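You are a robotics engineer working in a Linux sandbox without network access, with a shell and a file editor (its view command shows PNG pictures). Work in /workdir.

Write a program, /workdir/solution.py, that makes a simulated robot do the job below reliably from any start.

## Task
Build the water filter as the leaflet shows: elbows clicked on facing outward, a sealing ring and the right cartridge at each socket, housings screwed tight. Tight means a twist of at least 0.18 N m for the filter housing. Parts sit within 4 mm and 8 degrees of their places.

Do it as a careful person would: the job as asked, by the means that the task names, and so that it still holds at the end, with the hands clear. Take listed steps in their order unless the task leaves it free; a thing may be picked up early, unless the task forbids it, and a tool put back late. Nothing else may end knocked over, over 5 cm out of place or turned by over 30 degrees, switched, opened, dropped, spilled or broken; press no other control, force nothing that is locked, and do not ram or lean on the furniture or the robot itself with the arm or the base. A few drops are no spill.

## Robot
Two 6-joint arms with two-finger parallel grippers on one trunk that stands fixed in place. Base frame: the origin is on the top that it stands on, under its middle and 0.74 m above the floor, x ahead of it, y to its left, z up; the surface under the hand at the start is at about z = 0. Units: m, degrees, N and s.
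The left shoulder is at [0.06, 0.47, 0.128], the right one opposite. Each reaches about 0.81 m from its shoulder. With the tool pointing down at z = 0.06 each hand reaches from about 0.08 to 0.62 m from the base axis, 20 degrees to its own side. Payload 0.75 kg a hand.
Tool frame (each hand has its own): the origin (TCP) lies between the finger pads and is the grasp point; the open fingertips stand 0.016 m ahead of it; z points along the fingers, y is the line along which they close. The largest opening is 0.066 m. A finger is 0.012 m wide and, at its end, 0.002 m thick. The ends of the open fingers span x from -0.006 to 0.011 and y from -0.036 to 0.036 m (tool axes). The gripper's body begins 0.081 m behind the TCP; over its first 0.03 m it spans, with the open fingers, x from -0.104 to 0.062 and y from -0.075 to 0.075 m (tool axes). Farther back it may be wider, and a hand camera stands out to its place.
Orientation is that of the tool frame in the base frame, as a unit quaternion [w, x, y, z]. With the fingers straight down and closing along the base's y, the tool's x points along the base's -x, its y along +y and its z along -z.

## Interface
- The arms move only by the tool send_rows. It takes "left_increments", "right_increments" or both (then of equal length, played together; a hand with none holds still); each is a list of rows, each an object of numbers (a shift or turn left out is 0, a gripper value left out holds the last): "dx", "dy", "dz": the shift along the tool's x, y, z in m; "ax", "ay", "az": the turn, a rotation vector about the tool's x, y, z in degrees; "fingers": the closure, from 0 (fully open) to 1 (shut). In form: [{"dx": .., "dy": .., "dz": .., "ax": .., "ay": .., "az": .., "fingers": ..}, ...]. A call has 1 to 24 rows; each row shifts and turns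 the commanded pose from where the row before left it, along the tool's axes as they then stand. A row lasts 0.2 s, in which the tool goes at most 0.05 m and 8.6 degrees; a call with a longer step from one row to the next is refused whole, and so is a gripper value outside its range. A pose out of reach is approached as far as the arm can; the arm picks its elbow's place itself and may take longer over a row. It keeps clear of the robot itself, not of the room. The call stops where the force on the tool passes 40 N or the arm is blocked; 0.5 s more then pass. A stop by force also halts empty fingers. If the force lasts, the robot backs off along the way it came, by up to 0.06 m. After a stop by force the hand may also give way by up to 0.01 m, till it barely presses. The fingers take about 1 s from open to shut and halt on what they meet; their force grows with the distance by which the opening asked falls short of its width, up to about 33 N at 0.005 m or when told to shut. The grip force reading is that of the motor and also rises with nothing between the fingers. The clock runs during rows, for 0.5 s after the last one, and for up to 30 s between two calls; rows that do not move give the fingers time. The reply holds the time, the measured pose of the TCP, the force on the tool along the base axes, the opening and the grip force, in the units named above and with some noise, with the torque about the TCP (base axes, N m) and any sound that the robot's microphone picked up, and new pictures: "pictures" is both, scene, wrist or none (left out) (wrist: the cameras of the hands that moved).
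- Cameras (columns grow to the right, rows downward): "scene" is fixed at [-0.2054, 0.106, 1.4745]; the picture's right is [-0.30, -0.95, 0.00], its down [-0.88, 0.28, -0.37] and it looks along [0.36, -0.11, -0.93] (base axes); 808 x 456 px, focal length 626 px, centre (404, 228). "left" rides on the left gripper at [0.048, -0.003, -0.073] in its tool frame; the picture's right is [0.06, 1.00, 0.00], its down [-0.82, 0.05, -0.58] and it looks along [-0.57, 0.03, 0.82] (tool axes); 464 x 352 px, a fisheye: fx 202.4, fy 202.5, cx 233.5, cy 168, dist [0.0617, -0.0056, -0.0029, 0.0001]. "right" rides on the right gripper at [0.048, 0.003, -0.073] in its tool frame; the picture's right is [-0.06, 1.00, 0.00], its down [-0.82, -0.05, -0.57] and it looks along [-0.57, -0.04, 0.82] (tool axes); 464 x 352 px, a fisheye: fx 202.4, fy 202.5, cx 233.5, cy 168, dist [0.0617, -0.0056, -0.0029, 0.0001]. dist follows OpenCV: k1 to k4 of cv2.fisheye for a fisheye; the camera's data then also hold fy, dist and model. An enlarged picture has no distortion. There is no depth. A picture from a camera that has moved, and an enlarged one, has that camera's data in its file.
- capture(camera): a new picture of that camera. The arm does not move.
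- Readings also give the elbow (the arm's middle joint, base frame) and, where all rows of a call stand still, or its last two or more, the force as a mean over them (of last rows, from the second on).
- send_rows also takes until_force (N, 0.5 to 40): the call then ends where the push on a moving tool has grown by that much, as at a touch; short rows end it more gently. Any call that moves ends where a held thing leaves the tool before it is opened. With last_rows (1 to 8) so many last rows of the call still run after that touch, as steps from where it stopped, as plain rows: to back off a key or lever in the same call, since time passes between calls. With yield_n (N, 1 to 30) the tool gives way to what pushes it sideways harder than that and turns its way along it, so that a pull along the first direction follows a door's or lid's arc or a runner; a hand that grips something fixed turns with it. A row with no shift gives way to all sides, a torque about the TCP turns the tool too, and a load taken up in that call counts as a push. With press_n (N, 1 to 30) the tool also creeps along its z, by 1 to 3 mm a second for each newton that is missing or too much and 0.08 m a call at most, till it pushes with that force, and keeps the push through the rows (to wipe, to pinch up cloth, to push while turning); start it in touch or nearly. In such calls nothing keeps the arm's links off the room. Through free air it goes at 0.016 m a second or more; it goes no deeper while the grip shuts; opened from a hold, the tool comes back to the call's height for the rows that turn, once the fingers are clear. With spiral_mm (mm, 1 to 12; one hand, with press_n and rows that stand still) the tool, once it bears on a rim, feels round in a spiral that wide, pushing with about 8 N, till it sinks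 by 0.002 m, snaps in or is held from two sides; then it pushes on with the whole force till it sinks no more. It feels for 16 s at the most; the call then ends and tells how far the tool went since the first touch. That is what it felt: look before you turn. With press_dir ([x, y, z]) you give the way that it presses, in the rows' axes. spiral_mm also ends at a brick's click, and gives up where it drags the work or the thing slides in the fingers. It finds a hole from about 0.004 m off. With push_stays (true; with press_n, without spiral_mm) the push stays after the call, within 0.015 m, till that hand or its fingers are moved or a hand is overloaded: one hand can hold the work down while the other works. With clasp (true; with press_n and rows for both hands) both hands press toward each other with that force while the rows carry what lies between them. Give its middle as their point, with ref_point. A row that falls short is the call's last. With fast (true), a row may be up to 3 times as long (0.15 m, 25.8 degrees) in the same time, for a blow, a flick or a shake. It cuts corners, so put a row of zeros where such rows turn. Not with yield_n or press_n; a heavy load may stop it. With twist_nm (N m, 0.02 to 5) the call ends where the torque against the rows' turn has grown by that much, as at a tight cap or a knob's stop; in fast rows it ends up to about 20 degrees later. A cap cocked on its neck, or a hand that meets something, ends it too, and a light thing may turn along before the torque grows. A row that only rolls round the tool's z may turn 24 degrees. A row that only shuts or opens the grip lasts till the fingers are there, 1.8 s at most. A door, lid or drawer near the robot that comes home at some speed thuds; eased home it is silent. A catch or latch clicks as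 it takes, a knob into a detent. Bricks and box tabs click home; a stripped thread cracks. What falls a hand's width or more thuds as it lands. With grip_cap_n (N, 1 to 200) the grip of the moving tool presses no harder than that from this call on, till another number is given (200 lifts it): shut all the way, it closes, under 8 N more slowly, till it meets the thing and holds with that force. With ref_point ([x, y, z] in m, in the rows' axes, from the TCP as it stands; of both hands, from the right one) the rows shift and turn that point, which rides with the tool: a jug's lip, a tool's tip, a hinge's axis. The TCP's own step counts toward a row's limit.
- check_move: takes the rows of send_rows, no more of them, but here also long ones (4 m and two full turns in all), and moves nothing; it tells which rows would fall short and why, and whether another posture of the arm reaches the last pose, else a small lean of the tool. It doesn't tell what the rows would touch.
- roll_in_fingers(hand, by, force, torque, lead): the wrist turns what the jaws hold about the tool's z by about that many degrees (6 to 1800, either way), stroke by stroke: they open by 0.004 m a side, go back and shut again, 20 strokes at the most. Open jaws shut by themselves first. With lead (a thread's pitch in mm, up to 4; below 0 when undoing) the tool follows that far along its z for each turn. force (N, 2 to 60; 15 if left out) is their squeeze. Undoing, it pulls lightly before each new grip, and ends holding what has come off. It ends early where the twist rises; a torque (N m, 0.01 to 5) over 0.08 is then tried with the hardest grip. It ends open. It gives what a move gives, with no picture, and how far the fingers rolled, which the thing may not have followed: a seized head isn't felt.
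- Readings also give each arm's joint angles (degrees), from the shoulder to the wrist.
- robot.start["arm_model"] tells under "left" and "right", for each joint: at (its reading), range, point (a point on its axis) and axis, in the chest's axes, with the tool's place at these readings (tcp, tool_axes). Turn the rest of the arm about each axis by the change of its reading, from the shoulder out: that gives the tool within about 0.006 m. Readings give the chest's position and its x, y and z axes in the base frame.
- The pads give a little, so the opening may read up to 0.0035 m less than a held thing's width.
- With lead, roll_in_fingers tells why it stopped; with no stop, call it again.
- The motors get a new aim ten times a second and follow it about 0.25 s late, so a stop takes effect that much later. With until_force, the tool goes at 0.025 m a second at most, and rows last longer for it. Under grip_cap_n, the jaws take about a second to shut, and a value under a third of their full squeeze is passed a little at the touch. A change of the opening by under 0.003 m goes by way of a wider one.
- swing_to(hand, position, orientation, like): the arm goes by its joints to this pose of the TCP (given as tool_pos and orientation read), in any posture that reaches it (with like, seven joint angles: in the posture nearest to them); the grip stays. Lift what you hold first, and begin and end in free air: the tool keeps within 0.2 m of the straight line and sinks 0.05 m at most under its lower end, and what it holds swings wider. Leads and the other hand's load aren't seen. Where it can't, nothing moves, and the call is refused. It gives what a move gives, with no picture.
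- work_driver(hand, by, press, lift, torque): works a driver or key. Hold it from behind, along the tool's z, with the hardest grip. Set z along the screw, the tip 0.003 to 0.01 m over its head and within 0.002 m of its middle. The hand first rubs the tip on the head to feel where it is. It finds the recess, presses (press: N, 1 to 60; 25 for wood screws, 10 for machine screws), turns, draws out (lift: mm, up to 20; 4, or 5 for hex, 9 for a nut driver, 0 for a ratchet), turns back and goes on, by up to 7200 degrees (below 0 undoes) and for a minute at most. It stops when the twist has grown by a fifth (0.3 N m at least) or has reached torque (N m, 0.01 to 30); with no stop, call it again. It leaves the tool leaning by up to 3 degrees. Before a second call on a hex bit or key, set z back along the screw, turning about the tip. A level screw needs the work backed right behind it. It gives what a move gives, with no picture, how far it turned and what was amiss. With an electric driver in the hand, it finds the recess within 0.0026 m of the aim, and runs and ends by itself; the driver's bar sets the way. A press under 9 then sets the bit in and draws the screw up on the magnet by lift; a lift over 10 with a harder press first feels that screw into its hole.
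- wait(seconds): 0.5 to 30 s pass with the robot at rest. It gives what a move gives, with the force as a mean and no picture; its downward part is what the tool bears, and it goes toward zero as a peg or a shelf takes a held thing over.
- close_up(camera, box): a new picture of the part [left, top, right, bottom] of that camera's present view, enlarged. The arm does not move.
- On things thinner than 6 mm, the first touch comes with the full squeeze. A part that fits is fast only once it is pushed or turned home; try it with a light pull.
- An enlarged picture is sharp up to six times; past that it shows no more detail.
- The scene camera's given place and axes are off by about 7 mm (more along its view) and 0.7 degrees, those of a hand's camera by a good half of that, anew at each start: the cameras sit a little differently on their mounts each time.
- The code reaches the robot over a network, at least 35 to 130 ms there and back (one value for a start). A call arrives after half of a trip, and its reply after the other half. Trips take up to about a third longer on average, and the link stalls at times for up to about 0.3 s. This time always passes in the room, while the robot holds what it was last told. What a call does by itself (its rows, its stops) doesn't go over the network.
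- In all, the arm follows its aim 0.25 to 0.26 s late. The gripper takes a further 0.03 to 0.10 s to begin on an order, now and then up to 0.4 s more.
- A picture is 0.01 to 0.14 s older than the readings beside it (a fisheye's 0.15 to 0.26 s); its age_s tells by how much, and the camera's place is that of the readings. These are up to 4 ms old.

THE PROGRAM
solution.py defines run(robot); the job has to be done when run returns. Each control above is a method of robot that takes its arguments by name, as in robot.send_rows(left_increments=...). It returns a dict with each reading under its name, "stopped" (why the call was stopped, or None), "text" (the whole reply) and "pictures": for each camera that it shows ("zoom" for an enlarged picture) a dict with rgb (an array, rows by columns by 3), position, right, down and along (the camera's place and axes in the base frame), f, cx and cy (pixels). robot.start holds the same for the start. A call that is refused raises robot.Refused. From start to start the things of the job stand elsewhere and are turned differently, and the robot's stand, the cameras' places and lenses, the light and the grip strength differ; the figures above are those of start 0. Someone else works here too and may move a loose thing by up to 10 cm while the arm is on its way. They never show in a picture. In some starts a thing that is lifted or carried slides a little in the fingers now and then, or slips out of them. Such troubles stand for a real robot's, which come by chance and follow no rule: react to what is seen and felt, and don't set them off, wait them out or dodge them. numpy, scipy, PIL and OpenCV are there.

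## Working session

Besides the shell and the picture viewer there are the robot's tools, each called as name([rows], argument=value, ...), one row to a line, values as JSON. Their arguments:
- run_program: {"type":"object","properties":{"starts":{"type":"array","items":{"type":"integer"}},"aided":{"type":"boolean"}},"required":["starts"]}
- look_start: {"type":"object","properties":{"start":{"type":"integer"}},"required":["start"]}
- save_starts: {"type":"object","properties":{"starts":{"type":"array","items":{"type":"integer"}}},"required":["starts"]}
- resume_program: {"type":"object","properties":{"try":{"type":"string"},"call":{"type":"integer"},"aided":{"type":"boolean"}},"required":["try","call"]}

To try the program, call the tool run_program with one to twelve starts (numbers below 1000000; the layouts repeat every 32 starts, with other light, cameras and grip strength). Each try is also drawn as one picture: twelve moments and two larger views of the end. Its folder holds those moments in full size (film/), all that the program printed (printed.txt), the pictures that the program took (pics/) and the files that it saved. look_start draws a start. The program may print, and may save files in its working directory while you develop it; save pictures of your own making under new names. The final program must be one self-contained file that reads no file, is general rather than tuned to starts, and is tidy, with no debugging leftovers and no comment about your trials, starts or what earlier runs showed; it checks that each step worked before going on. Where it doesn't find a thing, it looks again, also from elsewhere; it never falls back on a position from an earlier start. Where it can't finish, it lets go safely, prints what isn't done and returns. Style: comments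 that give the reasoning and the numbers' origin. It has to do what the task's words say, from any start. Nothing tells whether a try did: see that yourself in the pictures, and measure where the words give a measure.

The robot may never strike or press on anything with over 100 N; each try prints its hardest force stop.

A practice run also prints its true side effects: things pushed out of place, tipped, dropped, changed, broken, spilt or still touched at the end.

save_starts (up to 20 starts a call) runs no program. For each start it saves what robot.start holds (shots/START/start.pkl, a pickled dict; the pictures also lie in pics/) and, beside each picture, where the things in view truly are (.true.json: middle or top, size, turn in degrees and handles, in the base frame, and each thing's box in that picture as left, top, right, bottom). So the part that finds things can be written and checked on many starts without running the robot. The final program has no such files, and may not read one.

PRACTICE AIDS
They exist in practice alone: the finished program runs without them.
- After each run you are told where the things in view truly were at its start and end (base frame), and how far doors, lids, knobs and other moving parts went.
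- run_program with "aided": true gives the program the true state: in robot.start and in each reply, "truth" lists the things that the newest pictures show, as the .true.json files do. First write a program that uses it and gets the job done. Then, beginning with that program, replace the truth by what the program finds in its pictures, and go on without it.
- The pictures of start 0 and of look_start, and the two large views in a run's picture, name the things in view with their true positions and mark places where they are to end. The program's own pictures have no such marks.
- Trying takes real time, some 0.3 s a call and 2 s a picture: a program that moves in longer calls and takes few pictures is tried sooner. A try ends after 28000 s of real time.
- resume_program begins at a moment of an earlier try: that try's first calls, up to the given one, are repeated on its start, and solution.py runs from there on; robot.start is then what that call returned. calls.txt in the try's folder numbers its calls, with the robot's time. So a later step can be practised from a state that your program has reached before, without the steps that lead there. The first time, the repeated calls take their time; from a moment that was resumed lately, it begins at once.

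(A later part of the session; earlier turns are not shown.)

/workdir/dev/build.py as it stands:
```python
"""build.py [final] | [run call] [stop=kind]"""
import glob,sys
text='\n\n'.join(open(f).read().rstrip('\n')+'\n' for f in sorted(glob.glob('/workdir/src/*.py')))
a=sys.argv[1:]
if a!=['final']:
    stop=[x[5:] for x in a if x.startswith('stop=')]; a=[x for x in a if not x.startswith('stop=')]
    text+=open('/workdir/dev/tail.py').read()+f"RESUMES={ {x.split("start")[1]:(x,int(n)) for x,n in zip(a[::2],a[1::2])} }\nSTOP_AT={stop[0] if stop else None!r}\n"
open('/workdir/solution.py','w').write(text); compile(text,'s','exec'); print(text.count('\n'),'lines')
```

View /workdir/tmp/a.png

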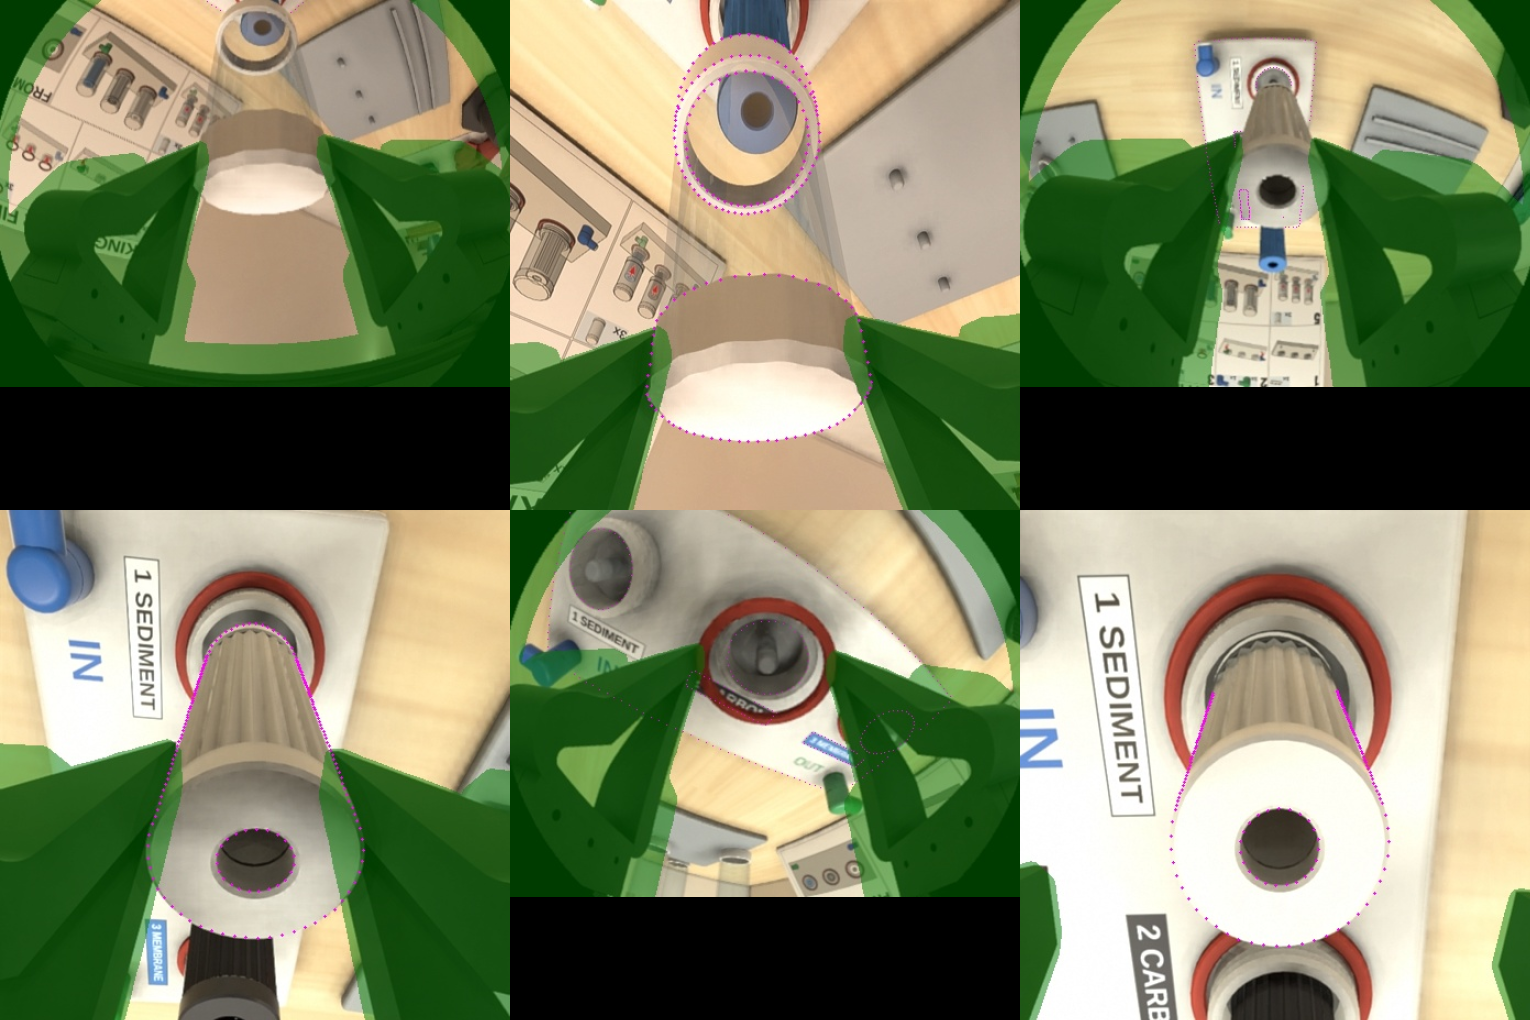

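```bash
cd /workdir; ls; wc -l src/*; cat build.py; cat dev/tail.py
```

```text
dev
old
pics
runs
shots
solution.py
src
start0
tmp
    11 src/00_head.py
   114 src/10_geometry.py
   305 src/20_vision.py
   389 src/30_shapes.py
   381 src/40_arm.py
   179 src/50_room.py
   176 src/60_find.py
   242 src/70_bench.py
   125 src/75_plan.py
   175 src/80_handle.py
   159 src/85_fit.py
   122 src/90_job.py
  2378 total

# ===================== development tail =====================
import pickle, time, traceback, sys, types, os
np.set_printoptions(suppress=True, linewidth=200)
_m = types.ModuleType('sol'); sys.modules['sol'] = _m
for _k, _v in list(globals().items()):
    if isinstance(_v, (type, types.FunctionType)) and _v.__module__ == __name__ and not _k.startswith('_'):
        _v.__module__ = 'sol'; setattr(_m, _k, _v)
class Spy:
    def __init__(s, robot):
        s.r = robot; s.start = robot.start; s.Refused = robot.Refused; s.n = 0; s.f = open('spy.txt', 'w'); s.t = 0; s.t0 = time.time(); s.last = None
    def __getattr__(s, name):
        def f(**k):
            r = getattr(s.r, name)(**k); s.n += 1; s.t = r.get('t', s.t); s.last = r.get('truth') or s.last
            d = {a: (len(b) if 'increments' in a else b) for a, b in k.items() if a != 'press_dir'}
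            extra = [l for l in r['text'].split('\n') if not l.startswith(('left_', 'right_', 'chest', 't:', 'left joints', 'right joints', 'truth')) and 'times; it has' not in l]
            side = 'left' if 'left_increments' in k or k.get('hand') == 'left' else 'right'
            s.f.write(f"#{s.n} t={s.t} {name} {d} {r.get(side+'_tool_pos','')} F{r.get(side+'_contact_force','')} M{r.get(side+'_moment','')} w={r.get(side+'_grip_width','')} {' | '.join(extra)[:300]}\n"); s.f.flush()
            return r
        return f
def say(*a):
    R.f.write(f'>> {R.n} ' + ' '.join(str(x) for x in a) + '\n'); R.f.flush()
def mm(v): return np.round(np.asarray(v) * 1000, 1)
def dd(A, B):
    d = difference(A, B); M = A[:3, :3]; return f"{mm(M@d[:3])}mm {np.round(np.degrees(M@d[3:]),1)}deg"
def overlay(view, shape, T, name):
    im = np.clip(np.exp(view.log) - 12, 0, 255).astype(np.uint8); im[~view.free] = im[~view.free] // 2 + np.array([0, 60, 0], np.uint8)
    for u in projected(view, visible_edges(view, shape, T), T)[0]:
        if np.abs(u).max() < 5000: cv2.circle(im, tuple(np.rint(u).astype(int).tolist()), 1 if view.fisheye is None and view.size[0] > 300 else 0, (255, 0, 255), -1)
    cv2.imwrite(f'o{R.n:04d}_{name}.jpg', im[:, :, ::-1])
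def keep(name, *things):
    def slim(v):
        if isinstance(v, list): return [slim(x) for x in v]
        if isinstance(v, View): v = copy.copy(v); v._blurred = {}; v.log = v.log.astype(np.float16)
        return v
    pickle.dump([slim(v) for v in things], open(f'k{R.n:04d}_{name}.pkl', 'wb'))
def patch(owner, name):
    def deco(fn):
        old = owner[name] if isinstance(owner, dict) else getattr(owner, name)
        new = lambda *a, **k: fn(old, *a, **k)
        owner.__setitem__(name, new) if isinstance(owner, dict) else setattr(owner, name, new)
    return deco
G = globals(); LAST = []
@patch(G, 'fit_near')
def _(old, view, shape, T, cov):
    f = old(view, shape, T, cov); LAST.append((view, shape, T, cov, f)); return f
def lastfit(name):
    if not LAST: return ''
    v, shape, T, cov, f = max(LAST, key=lambda e: e[4].support); n = len(LAST); overlay(v, shape, f.pose, name)
    if f.support < .8: keep(name, v, shape.__self__, T, cov)
    LAST.clear(); return f"sup {f.support:.2f} n{f.count}" + (f" x{n}" if n > 1 else '')
@patch(Handling, 'see')
def _(old, s, arm, part, shift):
    T = part.pose; ok = old(s, arm, part, shift); say('see', ok, lastfit('see'), dd(T, part.pose)); return ok
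@patch(Handling, 'see_held')
def _(old, s, arm):
    T = arm.in_hand; ok = old(s, arm); d = difference(inv(T), inv(arm.in_hand))
    say('held', ok, lastfit('held'), 'tool-in-part', mm(d[:3]), np.round(np.degrees(d[3:]), 1), 'w', arm.width, ('foot ' + dd(s.goal, arm.tool @ arm.in_hand)) if getattr(s, 'goal', None) is not None else ''); return ok
@patch(Handling, 'inspect')
def _(old, s, part):
    T = part.pose; G['INSPECT'] = True
    try: old(s, part)
    finally: G['INSPECT'] = False
    say('inspect', part.name, dd(T, part.pose), 'tilt', round(part.tilt), 'mid', mm(part.middle))
INSPECT = False
@patch(G, 'best_fit')
def _(old, views, part, starts, **k):
    f = old(views, part, starts, **k)
    if INSPECT:
        say('best_fit', round(f.support, 2), 'colour', round(colour_match(views, part, f.pose), 2), len(views)); keep('inspect', views, part)
        for i, v in enumerate(views): overlay(v, part.outline, f.pose, f'inspect{i}')
    return f
@patch(Handling, 'check_surroundings')
def _(old, s, arm, tool):
    plain = G['fit']; notes = []
    def spy(views, shape, T, *a, **k):
        f = plain(views, shape, T, *a, **k); notes.append(f"{shape.__self__.name[:3]} {f.support:.2f}/{f.visible/len(shape(apply(inv(T),views[0].eye)).arrays()[0]):.1f}"); return f
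    G['fit'] = spy
    try: old(s, arm, tool)
    finally: G['fit'] = plain; say('around', *notes)
@patch(Planner, 'plan')
def _(old, s, part, seat, direct_only=False):
    t = time.process_time(); m = old(s, part, seat, direct_only)
    if not direct_only: say('PLAN', part.name, mm(part.middle), 'tilt', round(part.tilt), 'NONE' if m.arm is None else f"cost {m.cost:.1f} {m.arm.side} lean {angle((m.rest@m.grip)[:3,2],-Z):.0f} grip {angle(m.grip[:3,2],-Z):.0f}", '' if m.stage is None else f'stage {mm(m.stage[:3,3])} {angle(m.stage[:3,2],Z):.0f}', f'{time.process_time()-t:.0f}s')
    return m
@patch(Fitting, 'find_base')
def _(old, s, arm):
    B = s.bench.base.pose; plain = G['fit']; seen = []
    def spy(views, shape, T, *a, **k):
        f = plain(views, shape, T, *a, **k); seen.append((views[0], f)); return f
    G['fit'] = spy
    try: b = old(s, arm)
    finally: G['fit'] = plain
    v, f = max(seen, key=lambda e: e[1].support); overlay(v, base_outline, f.pose, 'base')
    if b is None: keep('base', v, B)
    say('base', f'sup {f.support:.2f} n{f.count}', None if b is None else dd(B, b), '' if b is None else 'local ' + dd(s.bench.base.pose, b)); return b
@patch(Fitting, 'lower')
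def _(old, s, arm, goal, height, step):
    s.goal = goal; n = R.n; old(s, arm, goal, height, step); say(f'lower {height*1000:.0f} ({R.n-n})', dd(goal, arm.tool @ arm.in_hand), 'F', arm.reading('contact_force'))
@patch(Fitting, 'misfit')
def _(old, s, arm, part, seat):
    s.goal = None; r = old(s, arm, part, seat); say('MISFIT', part.name, mm(r[0]), round(r[1], 1)); return r
@patch(Fitting, 'stroke')
def _(old, s, h):
    arm, g = old(s, h); say('stroke', arm.side, len(g), 'lean', round(angle(g[0][:3, 2], -Z))); return arm, g
@patch(Fitting, 'twist')
def _(old, s, arm):
    r = old(s, arm); say('twist', round(r, 2), 'z', mm(arm.tool[2, 3]), 'F', arm.reading('contact_force')); return r
@patch(Bench, 'survey')
def _(old, s):
    t = time.process_time(); old(s); say('SURVEY', f'{time.process_time()-t:.0f}s', 'missing', [p.name for p in s.parts if p.pose is None], 'leaflet', s.leaflet is not None, [b.found for b in s.boards], 'base', mm(s.base.pose[:2, 3]), round(heading(s.base.pose[:3, 0]), 1))
@patch(Trouble, '__init__')
def _(old, s, *a):
    old(s, *a); say('TROUBLE', *a)
def checkpoint(job):
    link = job.bench.link; r, rep = link.robot, link.reply; link.robot = None; link.reply = {k: v for k, v in rep.items() if k != 'pictures'}
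    lenses = link.lenses
    pickle.dump(job, open(f'ck_{R.n}.pkl', 'wb')); link.robot, link.reply = r, rep
@patch(Job, 'do')
def _(old, s, parts, seat):
    if not s.is_done(parts, seat):
        checkpoint(s); say('STEP', parts[0].name, f't={R.t} real={time.time()-R.t0:.0f} cpu={time.process_time():.0f}')
        if STOP_AT and parts[0].kind == STOP_AT: raise KeyboardInterrupt
    old(s, parts, seat)
@patch(Fitting, 'screw')
def _(old, s, h):
    checkpoint(JOB); say('SCREW'); return old(s, h)
_run = run
def run(robot):
    global R, JOB
    R = Spy(robot); RESUME = RESUMES.get(os.getcwd().split('start')[-1])
    try:
        if RESUME:
            JOB = pickle.load(open(f'/workdir/runs/{RESUME[0]}/ck_{RESUME[1]}.pkl', 'rb')); link = JOB.bench.link
            link.sounds = []; link.robot, link.reply, R.n = R, {**link.reply, **R.start}, RESUME[1]; JOB.prepare = lambda: None
        else: JOB = Job(R)
        job = JOB; plain = G['Job']
        if RESUME: del JOB.prepare; plain.prepare = lambda s: None
        G['Job'] = lambda r: job
        _run(R)
    except KeyboardInterrupt: pass
    except Exception: say(traceback.format_exc()); print(traceback.format_exc()[-700:])
    say('END', f't={R.t} real={time.time()-R.t0:.0f} cpu={time.process_time():.0f}')cat: build.py: No such file or directory
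```

```bash
cd /workdir; cat src/00_head.py src/10_geometry.py src/20_vision.py
```

```text
"""Builds the drinking water filter."""

import copy
import itertools
import math
import re

import cv2
import numpy as np
from scipy.sparse.csgraph import dijkstra
from scipy.spatial.transform import Rotation
# ---------------------------------------------------------------------------
# Geometry: poses are 4x4 matrices, angles are degrees, lengths are metres.
# ---------------------------------------------------------------------------

X, Y, Z = np.eye(3)


def unit(v):
    v = np.asarray(v, float)
    return v / (np.sqrt((v * v).sum(-1, keepdims=True)) + 1e-12)


def cross(a, b):
    """As np.cross, which is several times slower on small arrays."""
    return a[..., [1, 2, 0]] * b[..., [2, 0, 1]] - a[..., [2, 0, 1]] * b[..., [1, 2, 0]]


def turn(axis, degrees):
    return Rotation.from_rotvec(np.radians(degrees) * unit(axis)).as_matrix()


def rx(degrees):
    c, s = math.cos(math.radians(degrees)), math.sin(math.radians(degrees))
    return np.array([[1, 0, 0], [0, c, -s], [0, s, c]])


def ry(degrees):
    c, s = math.cos(math.radians(degrees)), math.sin(math.radians(degrees))
    return np.array([[c, 0, s], [0, 1, 0], [-s, 0, c]])


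def rz(degrees):
    c, s = math.cos(math.radians(degrees)), math.sin(math.radians(degrees))
    return np.array([[c, -s, 0], [s, c, 0], [0, 0, 1]])


def pose(position=(0, 0, 0), axes=None):
    T = np.eye(4)
    T[:3, 3] = position
    if axes is not None:
        T[:3, :3] = axes
    return T


def inv(T):
    return pose(-T[:3, :3].T @ T[:3, 3], T[:3, :3].T)


def apply(T, points):
    return np.asarray(points) @ T[:3, :3].T + T[:3, 3]


def shifted(T, by):
    return pose(T[:3, 3] + by, T[:3, :3])


def backed(tool, by):
    return tool @ pose((0, 0, -by))


def nudge(T, step):
    """T moved by a shift and a rotation vector (rad) given in its own axes."""
    return T @ pose(step[:3], Rotation.from_rotvec(step[3:]).as_matrix())


def difference(A, B):
    """The step for which nudge(A, step) is B."""
    D = inv(A) @ B
    return np.r_[D[:3, 3], Rotation.from_matrix(D[:3, :3]).as_rotvec()]


def gap(A, B):
    """Distance and angle between two poses."""
    step = difference(A, B)
    return np.linalg.norm(step[:3]), math.degrees(np.linalg.norm(step[3:]))


def angle(a, b):
    return math.degrees(math.acos(np.clip(unit(a) @ unit(b), -1, 1)))


def heading(v):
    return math.degrees(math.atan2(v[1], v[0]))


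def wrap(degrees):
    return (degrees + 180) % 360 - 180


def aligning(a, b):
    """The least rotation that takes direction a to direction b."""
    axis = cross(a, b)
    return turn(axis, angle(a, b)) if np.linalg.norm(axis) > 1e-9 else np.eye(3)


def frame(z):
    """Axes with the given z, their x as near to the base frame's x as may be."""
    z = unit(z)
    y = unit(cross(z, X if abs(z[0]) < 0.999 else Y))
    return np.array([cross(y, z), y, z]).T


def circle(radius, z=0.0, centre=(0, 0), n=48):
    t = np.linspace(0, 2 * np.pi, n, endpoint=False)
    return np.c_[centre[0] + radius * np.cos(t), centre[1] + radius * np.sin(t), np.full(n, z)]


def lathe(*profile, centre=(0, 0), n=48):
    """Corner points of a convex solid turned about z, from (radius, z) pairs."""
    return np.vstack([circle(r, z, centre, n) for r, z in profile])


def box(x, y, z):
    return np.array(list(itertools.product(x, y, z)), float)
# ---------------------------------------------------------------------------
# Pictures, and fitting the outline of a known shape to them.
# ---------------------------------------------------------------------------

# Edges are sought in the logarithm of red, green and blue, where a step keeps
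# its size under any light and colour cast. Each kind of edge weighs the three
# steps from the shape's inside to its outside; ANY takes a step of any colour.
ANY = np.zeros(3)
DARK_INSIDE = np.array([0.33, 0.34, 0.33])
LIGHT_INSIDE = -DARK_INSIDE
BLUE_INSIDE = np.array([1.0, 0.0, -1.0])
GREEN_INSIDE = np.array([1.0, -1.3, 0.3])
RED_INSIDE = np.array([-1.0, 1.0, 0.0])
PALE_ON_WOOD = np.array([1.5, 0.0, -1.5])
# Weaker steps than this are no edges; the pictures' grain makes about half of it.
FAINT = 0.04


class View:
    """A picture, its lens, and the camera's pose in the base frame."""

    def __init__(self, picture, camera_pose=None):
        self.rgb = np.asarray(picture["rgb"])
        u, _, v = np.linalg.svd(np.array([picture[k] for k in ("right", "down", "along")], float).T)
        self.read_pose = pose(picture["position"], u @ v)
        self.pose = self.read_pose if camera_pose is None else camera_pose
        self.focal = np.array([picture["f"], picture.get("fy", picture["f"])], float)
        self.centre = np.array([picture["cx"], picture["cy"]], float) - 0.5
        self.fisheye = picture.get("dist")
        self.size = np.array(self.rgb.shape[1::-1])
        # The 12 keeps the grain of black areas from looking like edges.
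        self.log = np.log(self.rgb.astype(np.float32) + 12)
        self.free = np.ones(self.rgb.shape[:2], bool)
        if self.fisheye is not None:
            # The fisheye's picture circle just touches the left and right borders.
            rows, cols = np.indices(self.free.shape)
            self.free = np.hypot(cols - self.size[0] / 2, rows - self.size[1] / 2) < 0.485 * self.size[0]
        self.screens, self._blurred = [], {}

    @property
    def eye(self):
        return self.pose[:3, 3]

    def _bend(self, t):
        k, s = self.fisheye, t * t
        return 1 + s * (k[0] + s * (k[1] + s * (k[2] + s * k[3])))

    def pixels(self, points):
        """Pixels of points given in the base frame."""
        v = (np.asarray(points) - self.eye) @ self.pose[:3, :3]
        if self.fisheye is None:
            return self.centre + self.focal * v[..., :2] / np.maximum(v[..., 2:], 1e-4)
        r = np.hypot(v[..., 0], v[..., 1]) + 1e-12
        t = np.minimum(np.arctan2(r, v[..., 2]), 1.6)
        return self.centre + self.focal * v[..., :2] * (t * self._bend(t) / r)[..., None]

    def rays(self, pixels):
        """Directions, in the base frame, in which these pixels look."""
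        m = (np.asarray(pixels, float) - self.centre) / self.focal
        if self.fisheye is None:
            v = np.concatenate([m, np.ones_like(m[..., :1])], -1)
        else:
            t = bent = np.linalg.norm(m, axis=-1, keepdims=True) + 1e-12
            for _ in range(6):
                t = bent / self._bend(t)
            v = np.concatenate([m * np.sin(t) / bent, np.cos(t)], -1)
        return unit(v) @ self.pose[:3, :3].T

    def on_level(self, pixels, z):
        d = self.rays(pixels)
        return self.eye + d * (z - self.eye[2]) / np.minimum(d[..., 2:], -1e-3)

    def shows(self, pixels, margin=2):
        """Whether pixels lie in the picture and are not hidden."""
        col, row = (pixels[..., 0] + 0.5).astype(int), (pixels[..., 1] + 0.5).astype(int)
        inside = (col >= margin) & (col < self.size[0] - margin) & (row >= margin) & (row < self.size[1] - margin)
        return inside & self.free[row * inside, col * inside]

    def blurred(self, sigma):
        if sigma not in self._blurred:
            self._blurred[sigma] = cv2.GaussianBlur(self.log, (0, 0), sigma)
        return self._blurred[sigma]

    def sample(self, image, pixels):
        at = np.asarray(pixels, np.float32)
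        flat = at.reshape(-1, at.shape[-2], 2)
        out = cv2.remap(image, flat[..., 0], flat[..., 1], cv2.INTER_LINEAR, borderMode=cv2.BORDER_REPLICATE)
        return out.reshape(at.shape[:-1] + image.shape[2:])

    def hide(self, solids, grow):
        """Marks the pixels that convex solids (corner points, base frame) cover as hidden."""
        mask = np.zeros(self.free.shape, np.uint8)
        for corners in solids:
            ahead = corners[(corners - self.eye) @ self.pose[:3, 2] > 0.002]
            if len(ahead) > 2:
                rim = self.pixels(along_loop(rim_of(ahead, self.eye, self.pose[:3, 2]), 0.003)[0])
                cv2.fillPoly(mask, [np.rint(np.clip(rim, -5000, 5000)).astype(np.int32)], 1)
        self.free &= cv2.dilate(mask, cv2.getStructuringElement(cv2.MORPH_ELLIPSE, (2 * grow + 1,) * 2)) == 0

    def shrunk(self, factor):
        view = copy.copy(self)
        view.size = self.size // factor
        kept = np.s_[:view.size[1] * factor, :view.size[0] * factor]
        view.log = cv2.resize(self.log[kept], tuple(view.size.tolist()), interpolation=cv2.INTER_AREA)
        view.free, view._blurred = self.free[kept][::factor, ::factor], {}
        view.focal, view.centre = self.focal / factor, (self.centre + 0.5) / factor - 0.5
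        return view

    def behind(self, screens):
        """This view, with blocks that may stand between the camera and what is sought."""
        view = copy.copy(self)
        view.screens = screens
        return view

    def screened(self, points):
        hidden = np.zeros(len(points), bool)
        if not self.screens:
            return hidden
        centres, reaches = np.array([b.centre for b in self.screens]), np.array([b.reach for b in self.screens])
        passes = segment_distance(centres[:, None], points, self.eye) < reaches[:, None]
        for k in np.flatnonzero(passes.any(1)):
            block, near = self.screens[k], np.flatnonzero(passes[k] & ~hidden)
            # The line of sight is tried every 4 mm, from just off the point to above all things.
            line = points[near, None] + np.arange(0.003, 0.22, 0.004)[:, None] * unit(self.eye - points[near])[:, None]
            hidden[near] = (block.distance(line) < 0.001).any(1)
        return hidden


def flattened(points, eye, forward):
    v = (points - eye) @ frame(forward)
    return (v[:, :2] / np.maximum(v[:, 2:], 1e-4) * 1000).astype(np.float32)


def rim_of(corners, eye, forward=None):
    """The corners on a convex solid's silhouette, anticlockwise as the eye sees them."""
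    forward = corners.mean(0) - eye if forward is None else forward
    return corners[cv2.convexHull(flattened(corners, eye, forward), clockwise=True, returnPoints=False)[:, 0]]


def along_loop(loop, spacing):
    """Evenly spread points on a closed polygon, and its direction at each."""
    sides = np.roll(loop, -1, 0) - loop
    lengths = np.linalg.norm(sides, axis=1)
    ends = np.cumsum(lengths)
    n = max(8, int(ends[-1] / spacing))
    s = (np.arange(n) + 0.5) * ends[-1] / n
    k = np.searchsorted(ends, s)
    directions = unit(sides[k])
    return loop[k] + directions * (s - ends[k] + lengths[k])[:, None], directions


def covered(points, corners, eye, margin=0.0):
    """Whether points appear within a convex solid's silhouette, by more than margin (rad)."""
    rim = rim_of(corners, eye) - eye
    normals = unit(cross(rim, np.roll(rim, -1, 0)))
    return np.all(unit(points - eye) @ normals.T < -margin, axis=1)


class Edges:
    """Points on a shape's edges, each with the edge's direction and kind.

    The directions run anticlockwise round the inside, as the camera sees it."""

    def __init__(self, eye):
        self.eye = eye
        self.parts = []

    def add(self, points, directions, kind, unless_behind=()):
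        keep = np.ones(len(points), bool)
        for solid in unless_behind:
            keep &= ~covered(points, solid, self.eye, -0.002)
        self.parts.append((points[keep], directions[keep], np.tile(kind, (keep.sum(), 1))))

    def silhouette(self, corners, kind, spacing, unless_behind=(), where=None):
        points, directions = along_loop(rim_of(corners, self.eye), spacing)
        keep = slice(None) if where is None else where(points)
        self.add(points[keep], directions[keep], kind, unless_behind)

    def arrays(self):
        return [np.vstack(column) for column in zip(*self.parts)]


def strength(steps, kinds):
    """How well colour steps (n, k, 3) agree with the kinds (n, 3) of edge expected."""
    signed = np.einsum("nkc,nc->nk", steps, kinds)
    tint = steps - steps.mean(-1, keepdims=True)
    plain = np.sqrt(steps.mean(-1) ** 2 + 2 * (tint ** 2).sum(-1))
    return np.where(kinds.any(1)[:, None], signed, plain)


def visible_edges(view, shape, T):
    columns = shape(apply(inv(T), view.eye)).arrays()
    shown = ~view.screened(apply(T, columns[0]))
    return [column[shown] for column in columns]


def projected(view, edges, T):
    """Edges in a view: pixels, outward normals, kinds, and each pixel's shift per nudge of T."""
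    points, directions, kinds = edges
    around = view.pixels(apply(T, points[:, None] + 1e-5 * np.eye(4, 3)))
    pixels, by_shift = around[:, 3], np.swapaxes(around[:, :3] - around[:, 3:], 1, 2) / 1e-5
    tangents = unit(np.einsum("nik,nk->ni", by_shift, directions))
    by_turn = cross(points[:, None, :], by_shift)
    return pixels, tangents[:, ::-1] * [-1, 1], kinds, np.concatenate([by_shift, by_turn], -1)


def spread(shift, degrees):
    """Covariance of a pose from its standard deviations (one number, or one for each axis)."""
    return np.diag(np.r_[np.broadcast_to(shift, 3), np.radians(np.broadcast_to(degrees, 3))] ** 2)


def spread_about(T, covariance, origin):
    """A covariance that is given about another frame, in the axes of T."""
    A = inv(T) @ origin
    carry = np.kron(np.eye(2), A[:3, :3])
    carry[:3, 3:] = cross(A[:3, 3], A[:3, :3].T).T
    return carry @ covariance @ carry.T


def search(view, shape, T, covariance, tries=3000):
    """The pose within the covariance whose outline meets most edges, by narrowing random trials."""
    random = np.random.default_rng(0)
    for stage in range(4):
        pixels, normals, kinds, shift = projected(view, visible_edges(view, shape, T), T)
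        near = np.all((pixels > -0.1 * view.size) & (pixels < 1.1 * view.size), 1)
        if near.sum() < 12:
            break
        pick = random.permutation(np.flatnonzero(near))[:160]
        steps = random.multivariate_normal(np.zeros(6), covariance, tries // (1 + stage))
        steps[0] = 0
        moved = np.einsum("nik,sk->nsi", shift[pick], steps)
        # The wider the trials are strewn, the wider an edge must reach to catch one.
        reach = int(np.clip(round(np.sqrt((moved ** 2).mean()) / 5), 1, 8))
        at, across, image = pixels[pick, None] + moved, 1.5 * reach * normals[pick, None], view.blurred(reach)
        step = strength(view.sample(image, at + across) - view.sample(image, at - across), kinds[pick])
        score = np.where(view.shows(at), np.clip(step / 0.25, -0.5, 1), 0.15).mean(0)
        best = steps[np.argsort(-score)[:12]]
        T = nudge(T, best[0])
        covariance = 0.5 * np.cov(best.T) + 0.04 * covariance
    return T


class Fit:
    """A fitted pose; support is the share of the visible outline that lies on edges."""

    def __init__(self, T, information, agrees):
        self.pose, self.information = T, information
        self.visible, self.count = len(agrees), int(agrees.sum())
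        self.support = self.count / max(self.visible, 1)


def edge_offsets(view, edges, T, reach):
    """For each visible edge point: its shift per nudge, and the offsets and strengths of steps across it."""
    pixels, normals, kinds, shift = projected(view, edges, T)
    seen = view.shows(pixels + np.array([-2, 0, 2])[:, None, None] * normals).all(0)
    if not seen.any():
        return np.zeros((0, 6)), np.zeros(0), np.zeros(0, bool)
    pixels, normals, kinds, shift = pixels[seen], normals[seen], kinds[seen], shift[seen]
    offsets = np.arange(-reach - 1.5, reach + 1.6, 0.5)
    line = pixels[:, None] + offsets[:, None] * normals[:, None]
    sideways = normals[:, None, ::-1] * [-1, 1]
    profile = sum(view.sample(view.blurred(0.7), line + k * sideways) for k in (-1.5, 0, 1.5)) / 3
    power = strength(profile[:, 4:] - profile[:, :-4], kinds) * view.shows(line[:, 2:-2], 1)
    left, mid, right = power[:, :-2], power[:, 1:-1], power[:, 2:]
    offsets = offsets[3:-3]
    # Strong edges count alike, so that the nearest wins unless it is much weaker.
    merit = np.where((mid >= left) & (mid > right), np.sqrt(np.clip(mid, 0, 0.4)), 0)
    k = np.argmax(merit * np.exp(-0.5 * (offsets / reach) ** 2), 1)
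    n = np.arange(len(k))
    left, mid, right = left[n, k], mid[n, k], right[n, k]
    fine = 0.25 * (left - right) / np.minimum(left - 2 * mid + right, -1e-6)
    found = (merit[n, k] > 0) & (mid > FAINT)
    return np.einsum("ni,nik->nk", normals, shift), offsets[k] + np.clip(fine, -0.25, 0.25), found


def fit(views, shape, T, covariance, expected=None, reaches=(8, 5, 3, 2, 2)):
    """Pulls a shape's outline onto the nearest edges; the covariance ties it to the expected pose."""
    expected = T if expected is None else expected
    prior = np.linalg.inv(covariance)
    edges = traced_at = None
    for reach in reaches:
        # Which points make up the outline hardly changes until the shape has moved some way.
        if edges is None or np.any(np.greater(gap(T, traced_at), (0.003, 3))):
            edges, traced_at = [visible_edges(view, shape, T) for view in views], T
        slopes, offsets, found = map(np.concatenate, zip(*[edge_offsets(*pair, T, reach) for pair in zip(views, edges)]))
        home, step = difference(T, expected), np.zeros(6)
        for width in (reach, 0.7 * reach, 0.5 * reach):
            weights = found / (1 + ((offsets - slopes @ step) / (0.5 * width)) ** 2) ** 2
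            # Neighbouring points err together, so each counts as if it were 1.5 pixels off.
            information = (slopes.T * weights) @ slopes / 1.5 ** 2
            step = np.linalg.solve(information + prior, (slopes.T * weights) @ offsets / 1.5 ** 2 + prior @ home)
        T = nudge(T, step)
    # The shapes leave out flutes and pleats of some 0.4 mm, which show from close by.
    allowed = np.maximum(0.6 * reaches[-1], 0.0004 * np.linalg.norm(slopes[:, :3], axis=1))
    agrees = found & (np.abs(offsets - slopes @ step) < allowed)
    return Fit(T, information, agrees)


def fit_near(view, shape, T, covariance):
    """A fit to one view, which searches first if the shape is too far off to be pulled in."""
    found = fit([view], shape, T, covariance)
    if found.support < 0.9:
        searched = fit([view], shape, search(view, shape, T, covariance), covariance, T)
        found = max(found, searched, key=lambda each: each.support)
    return found
```

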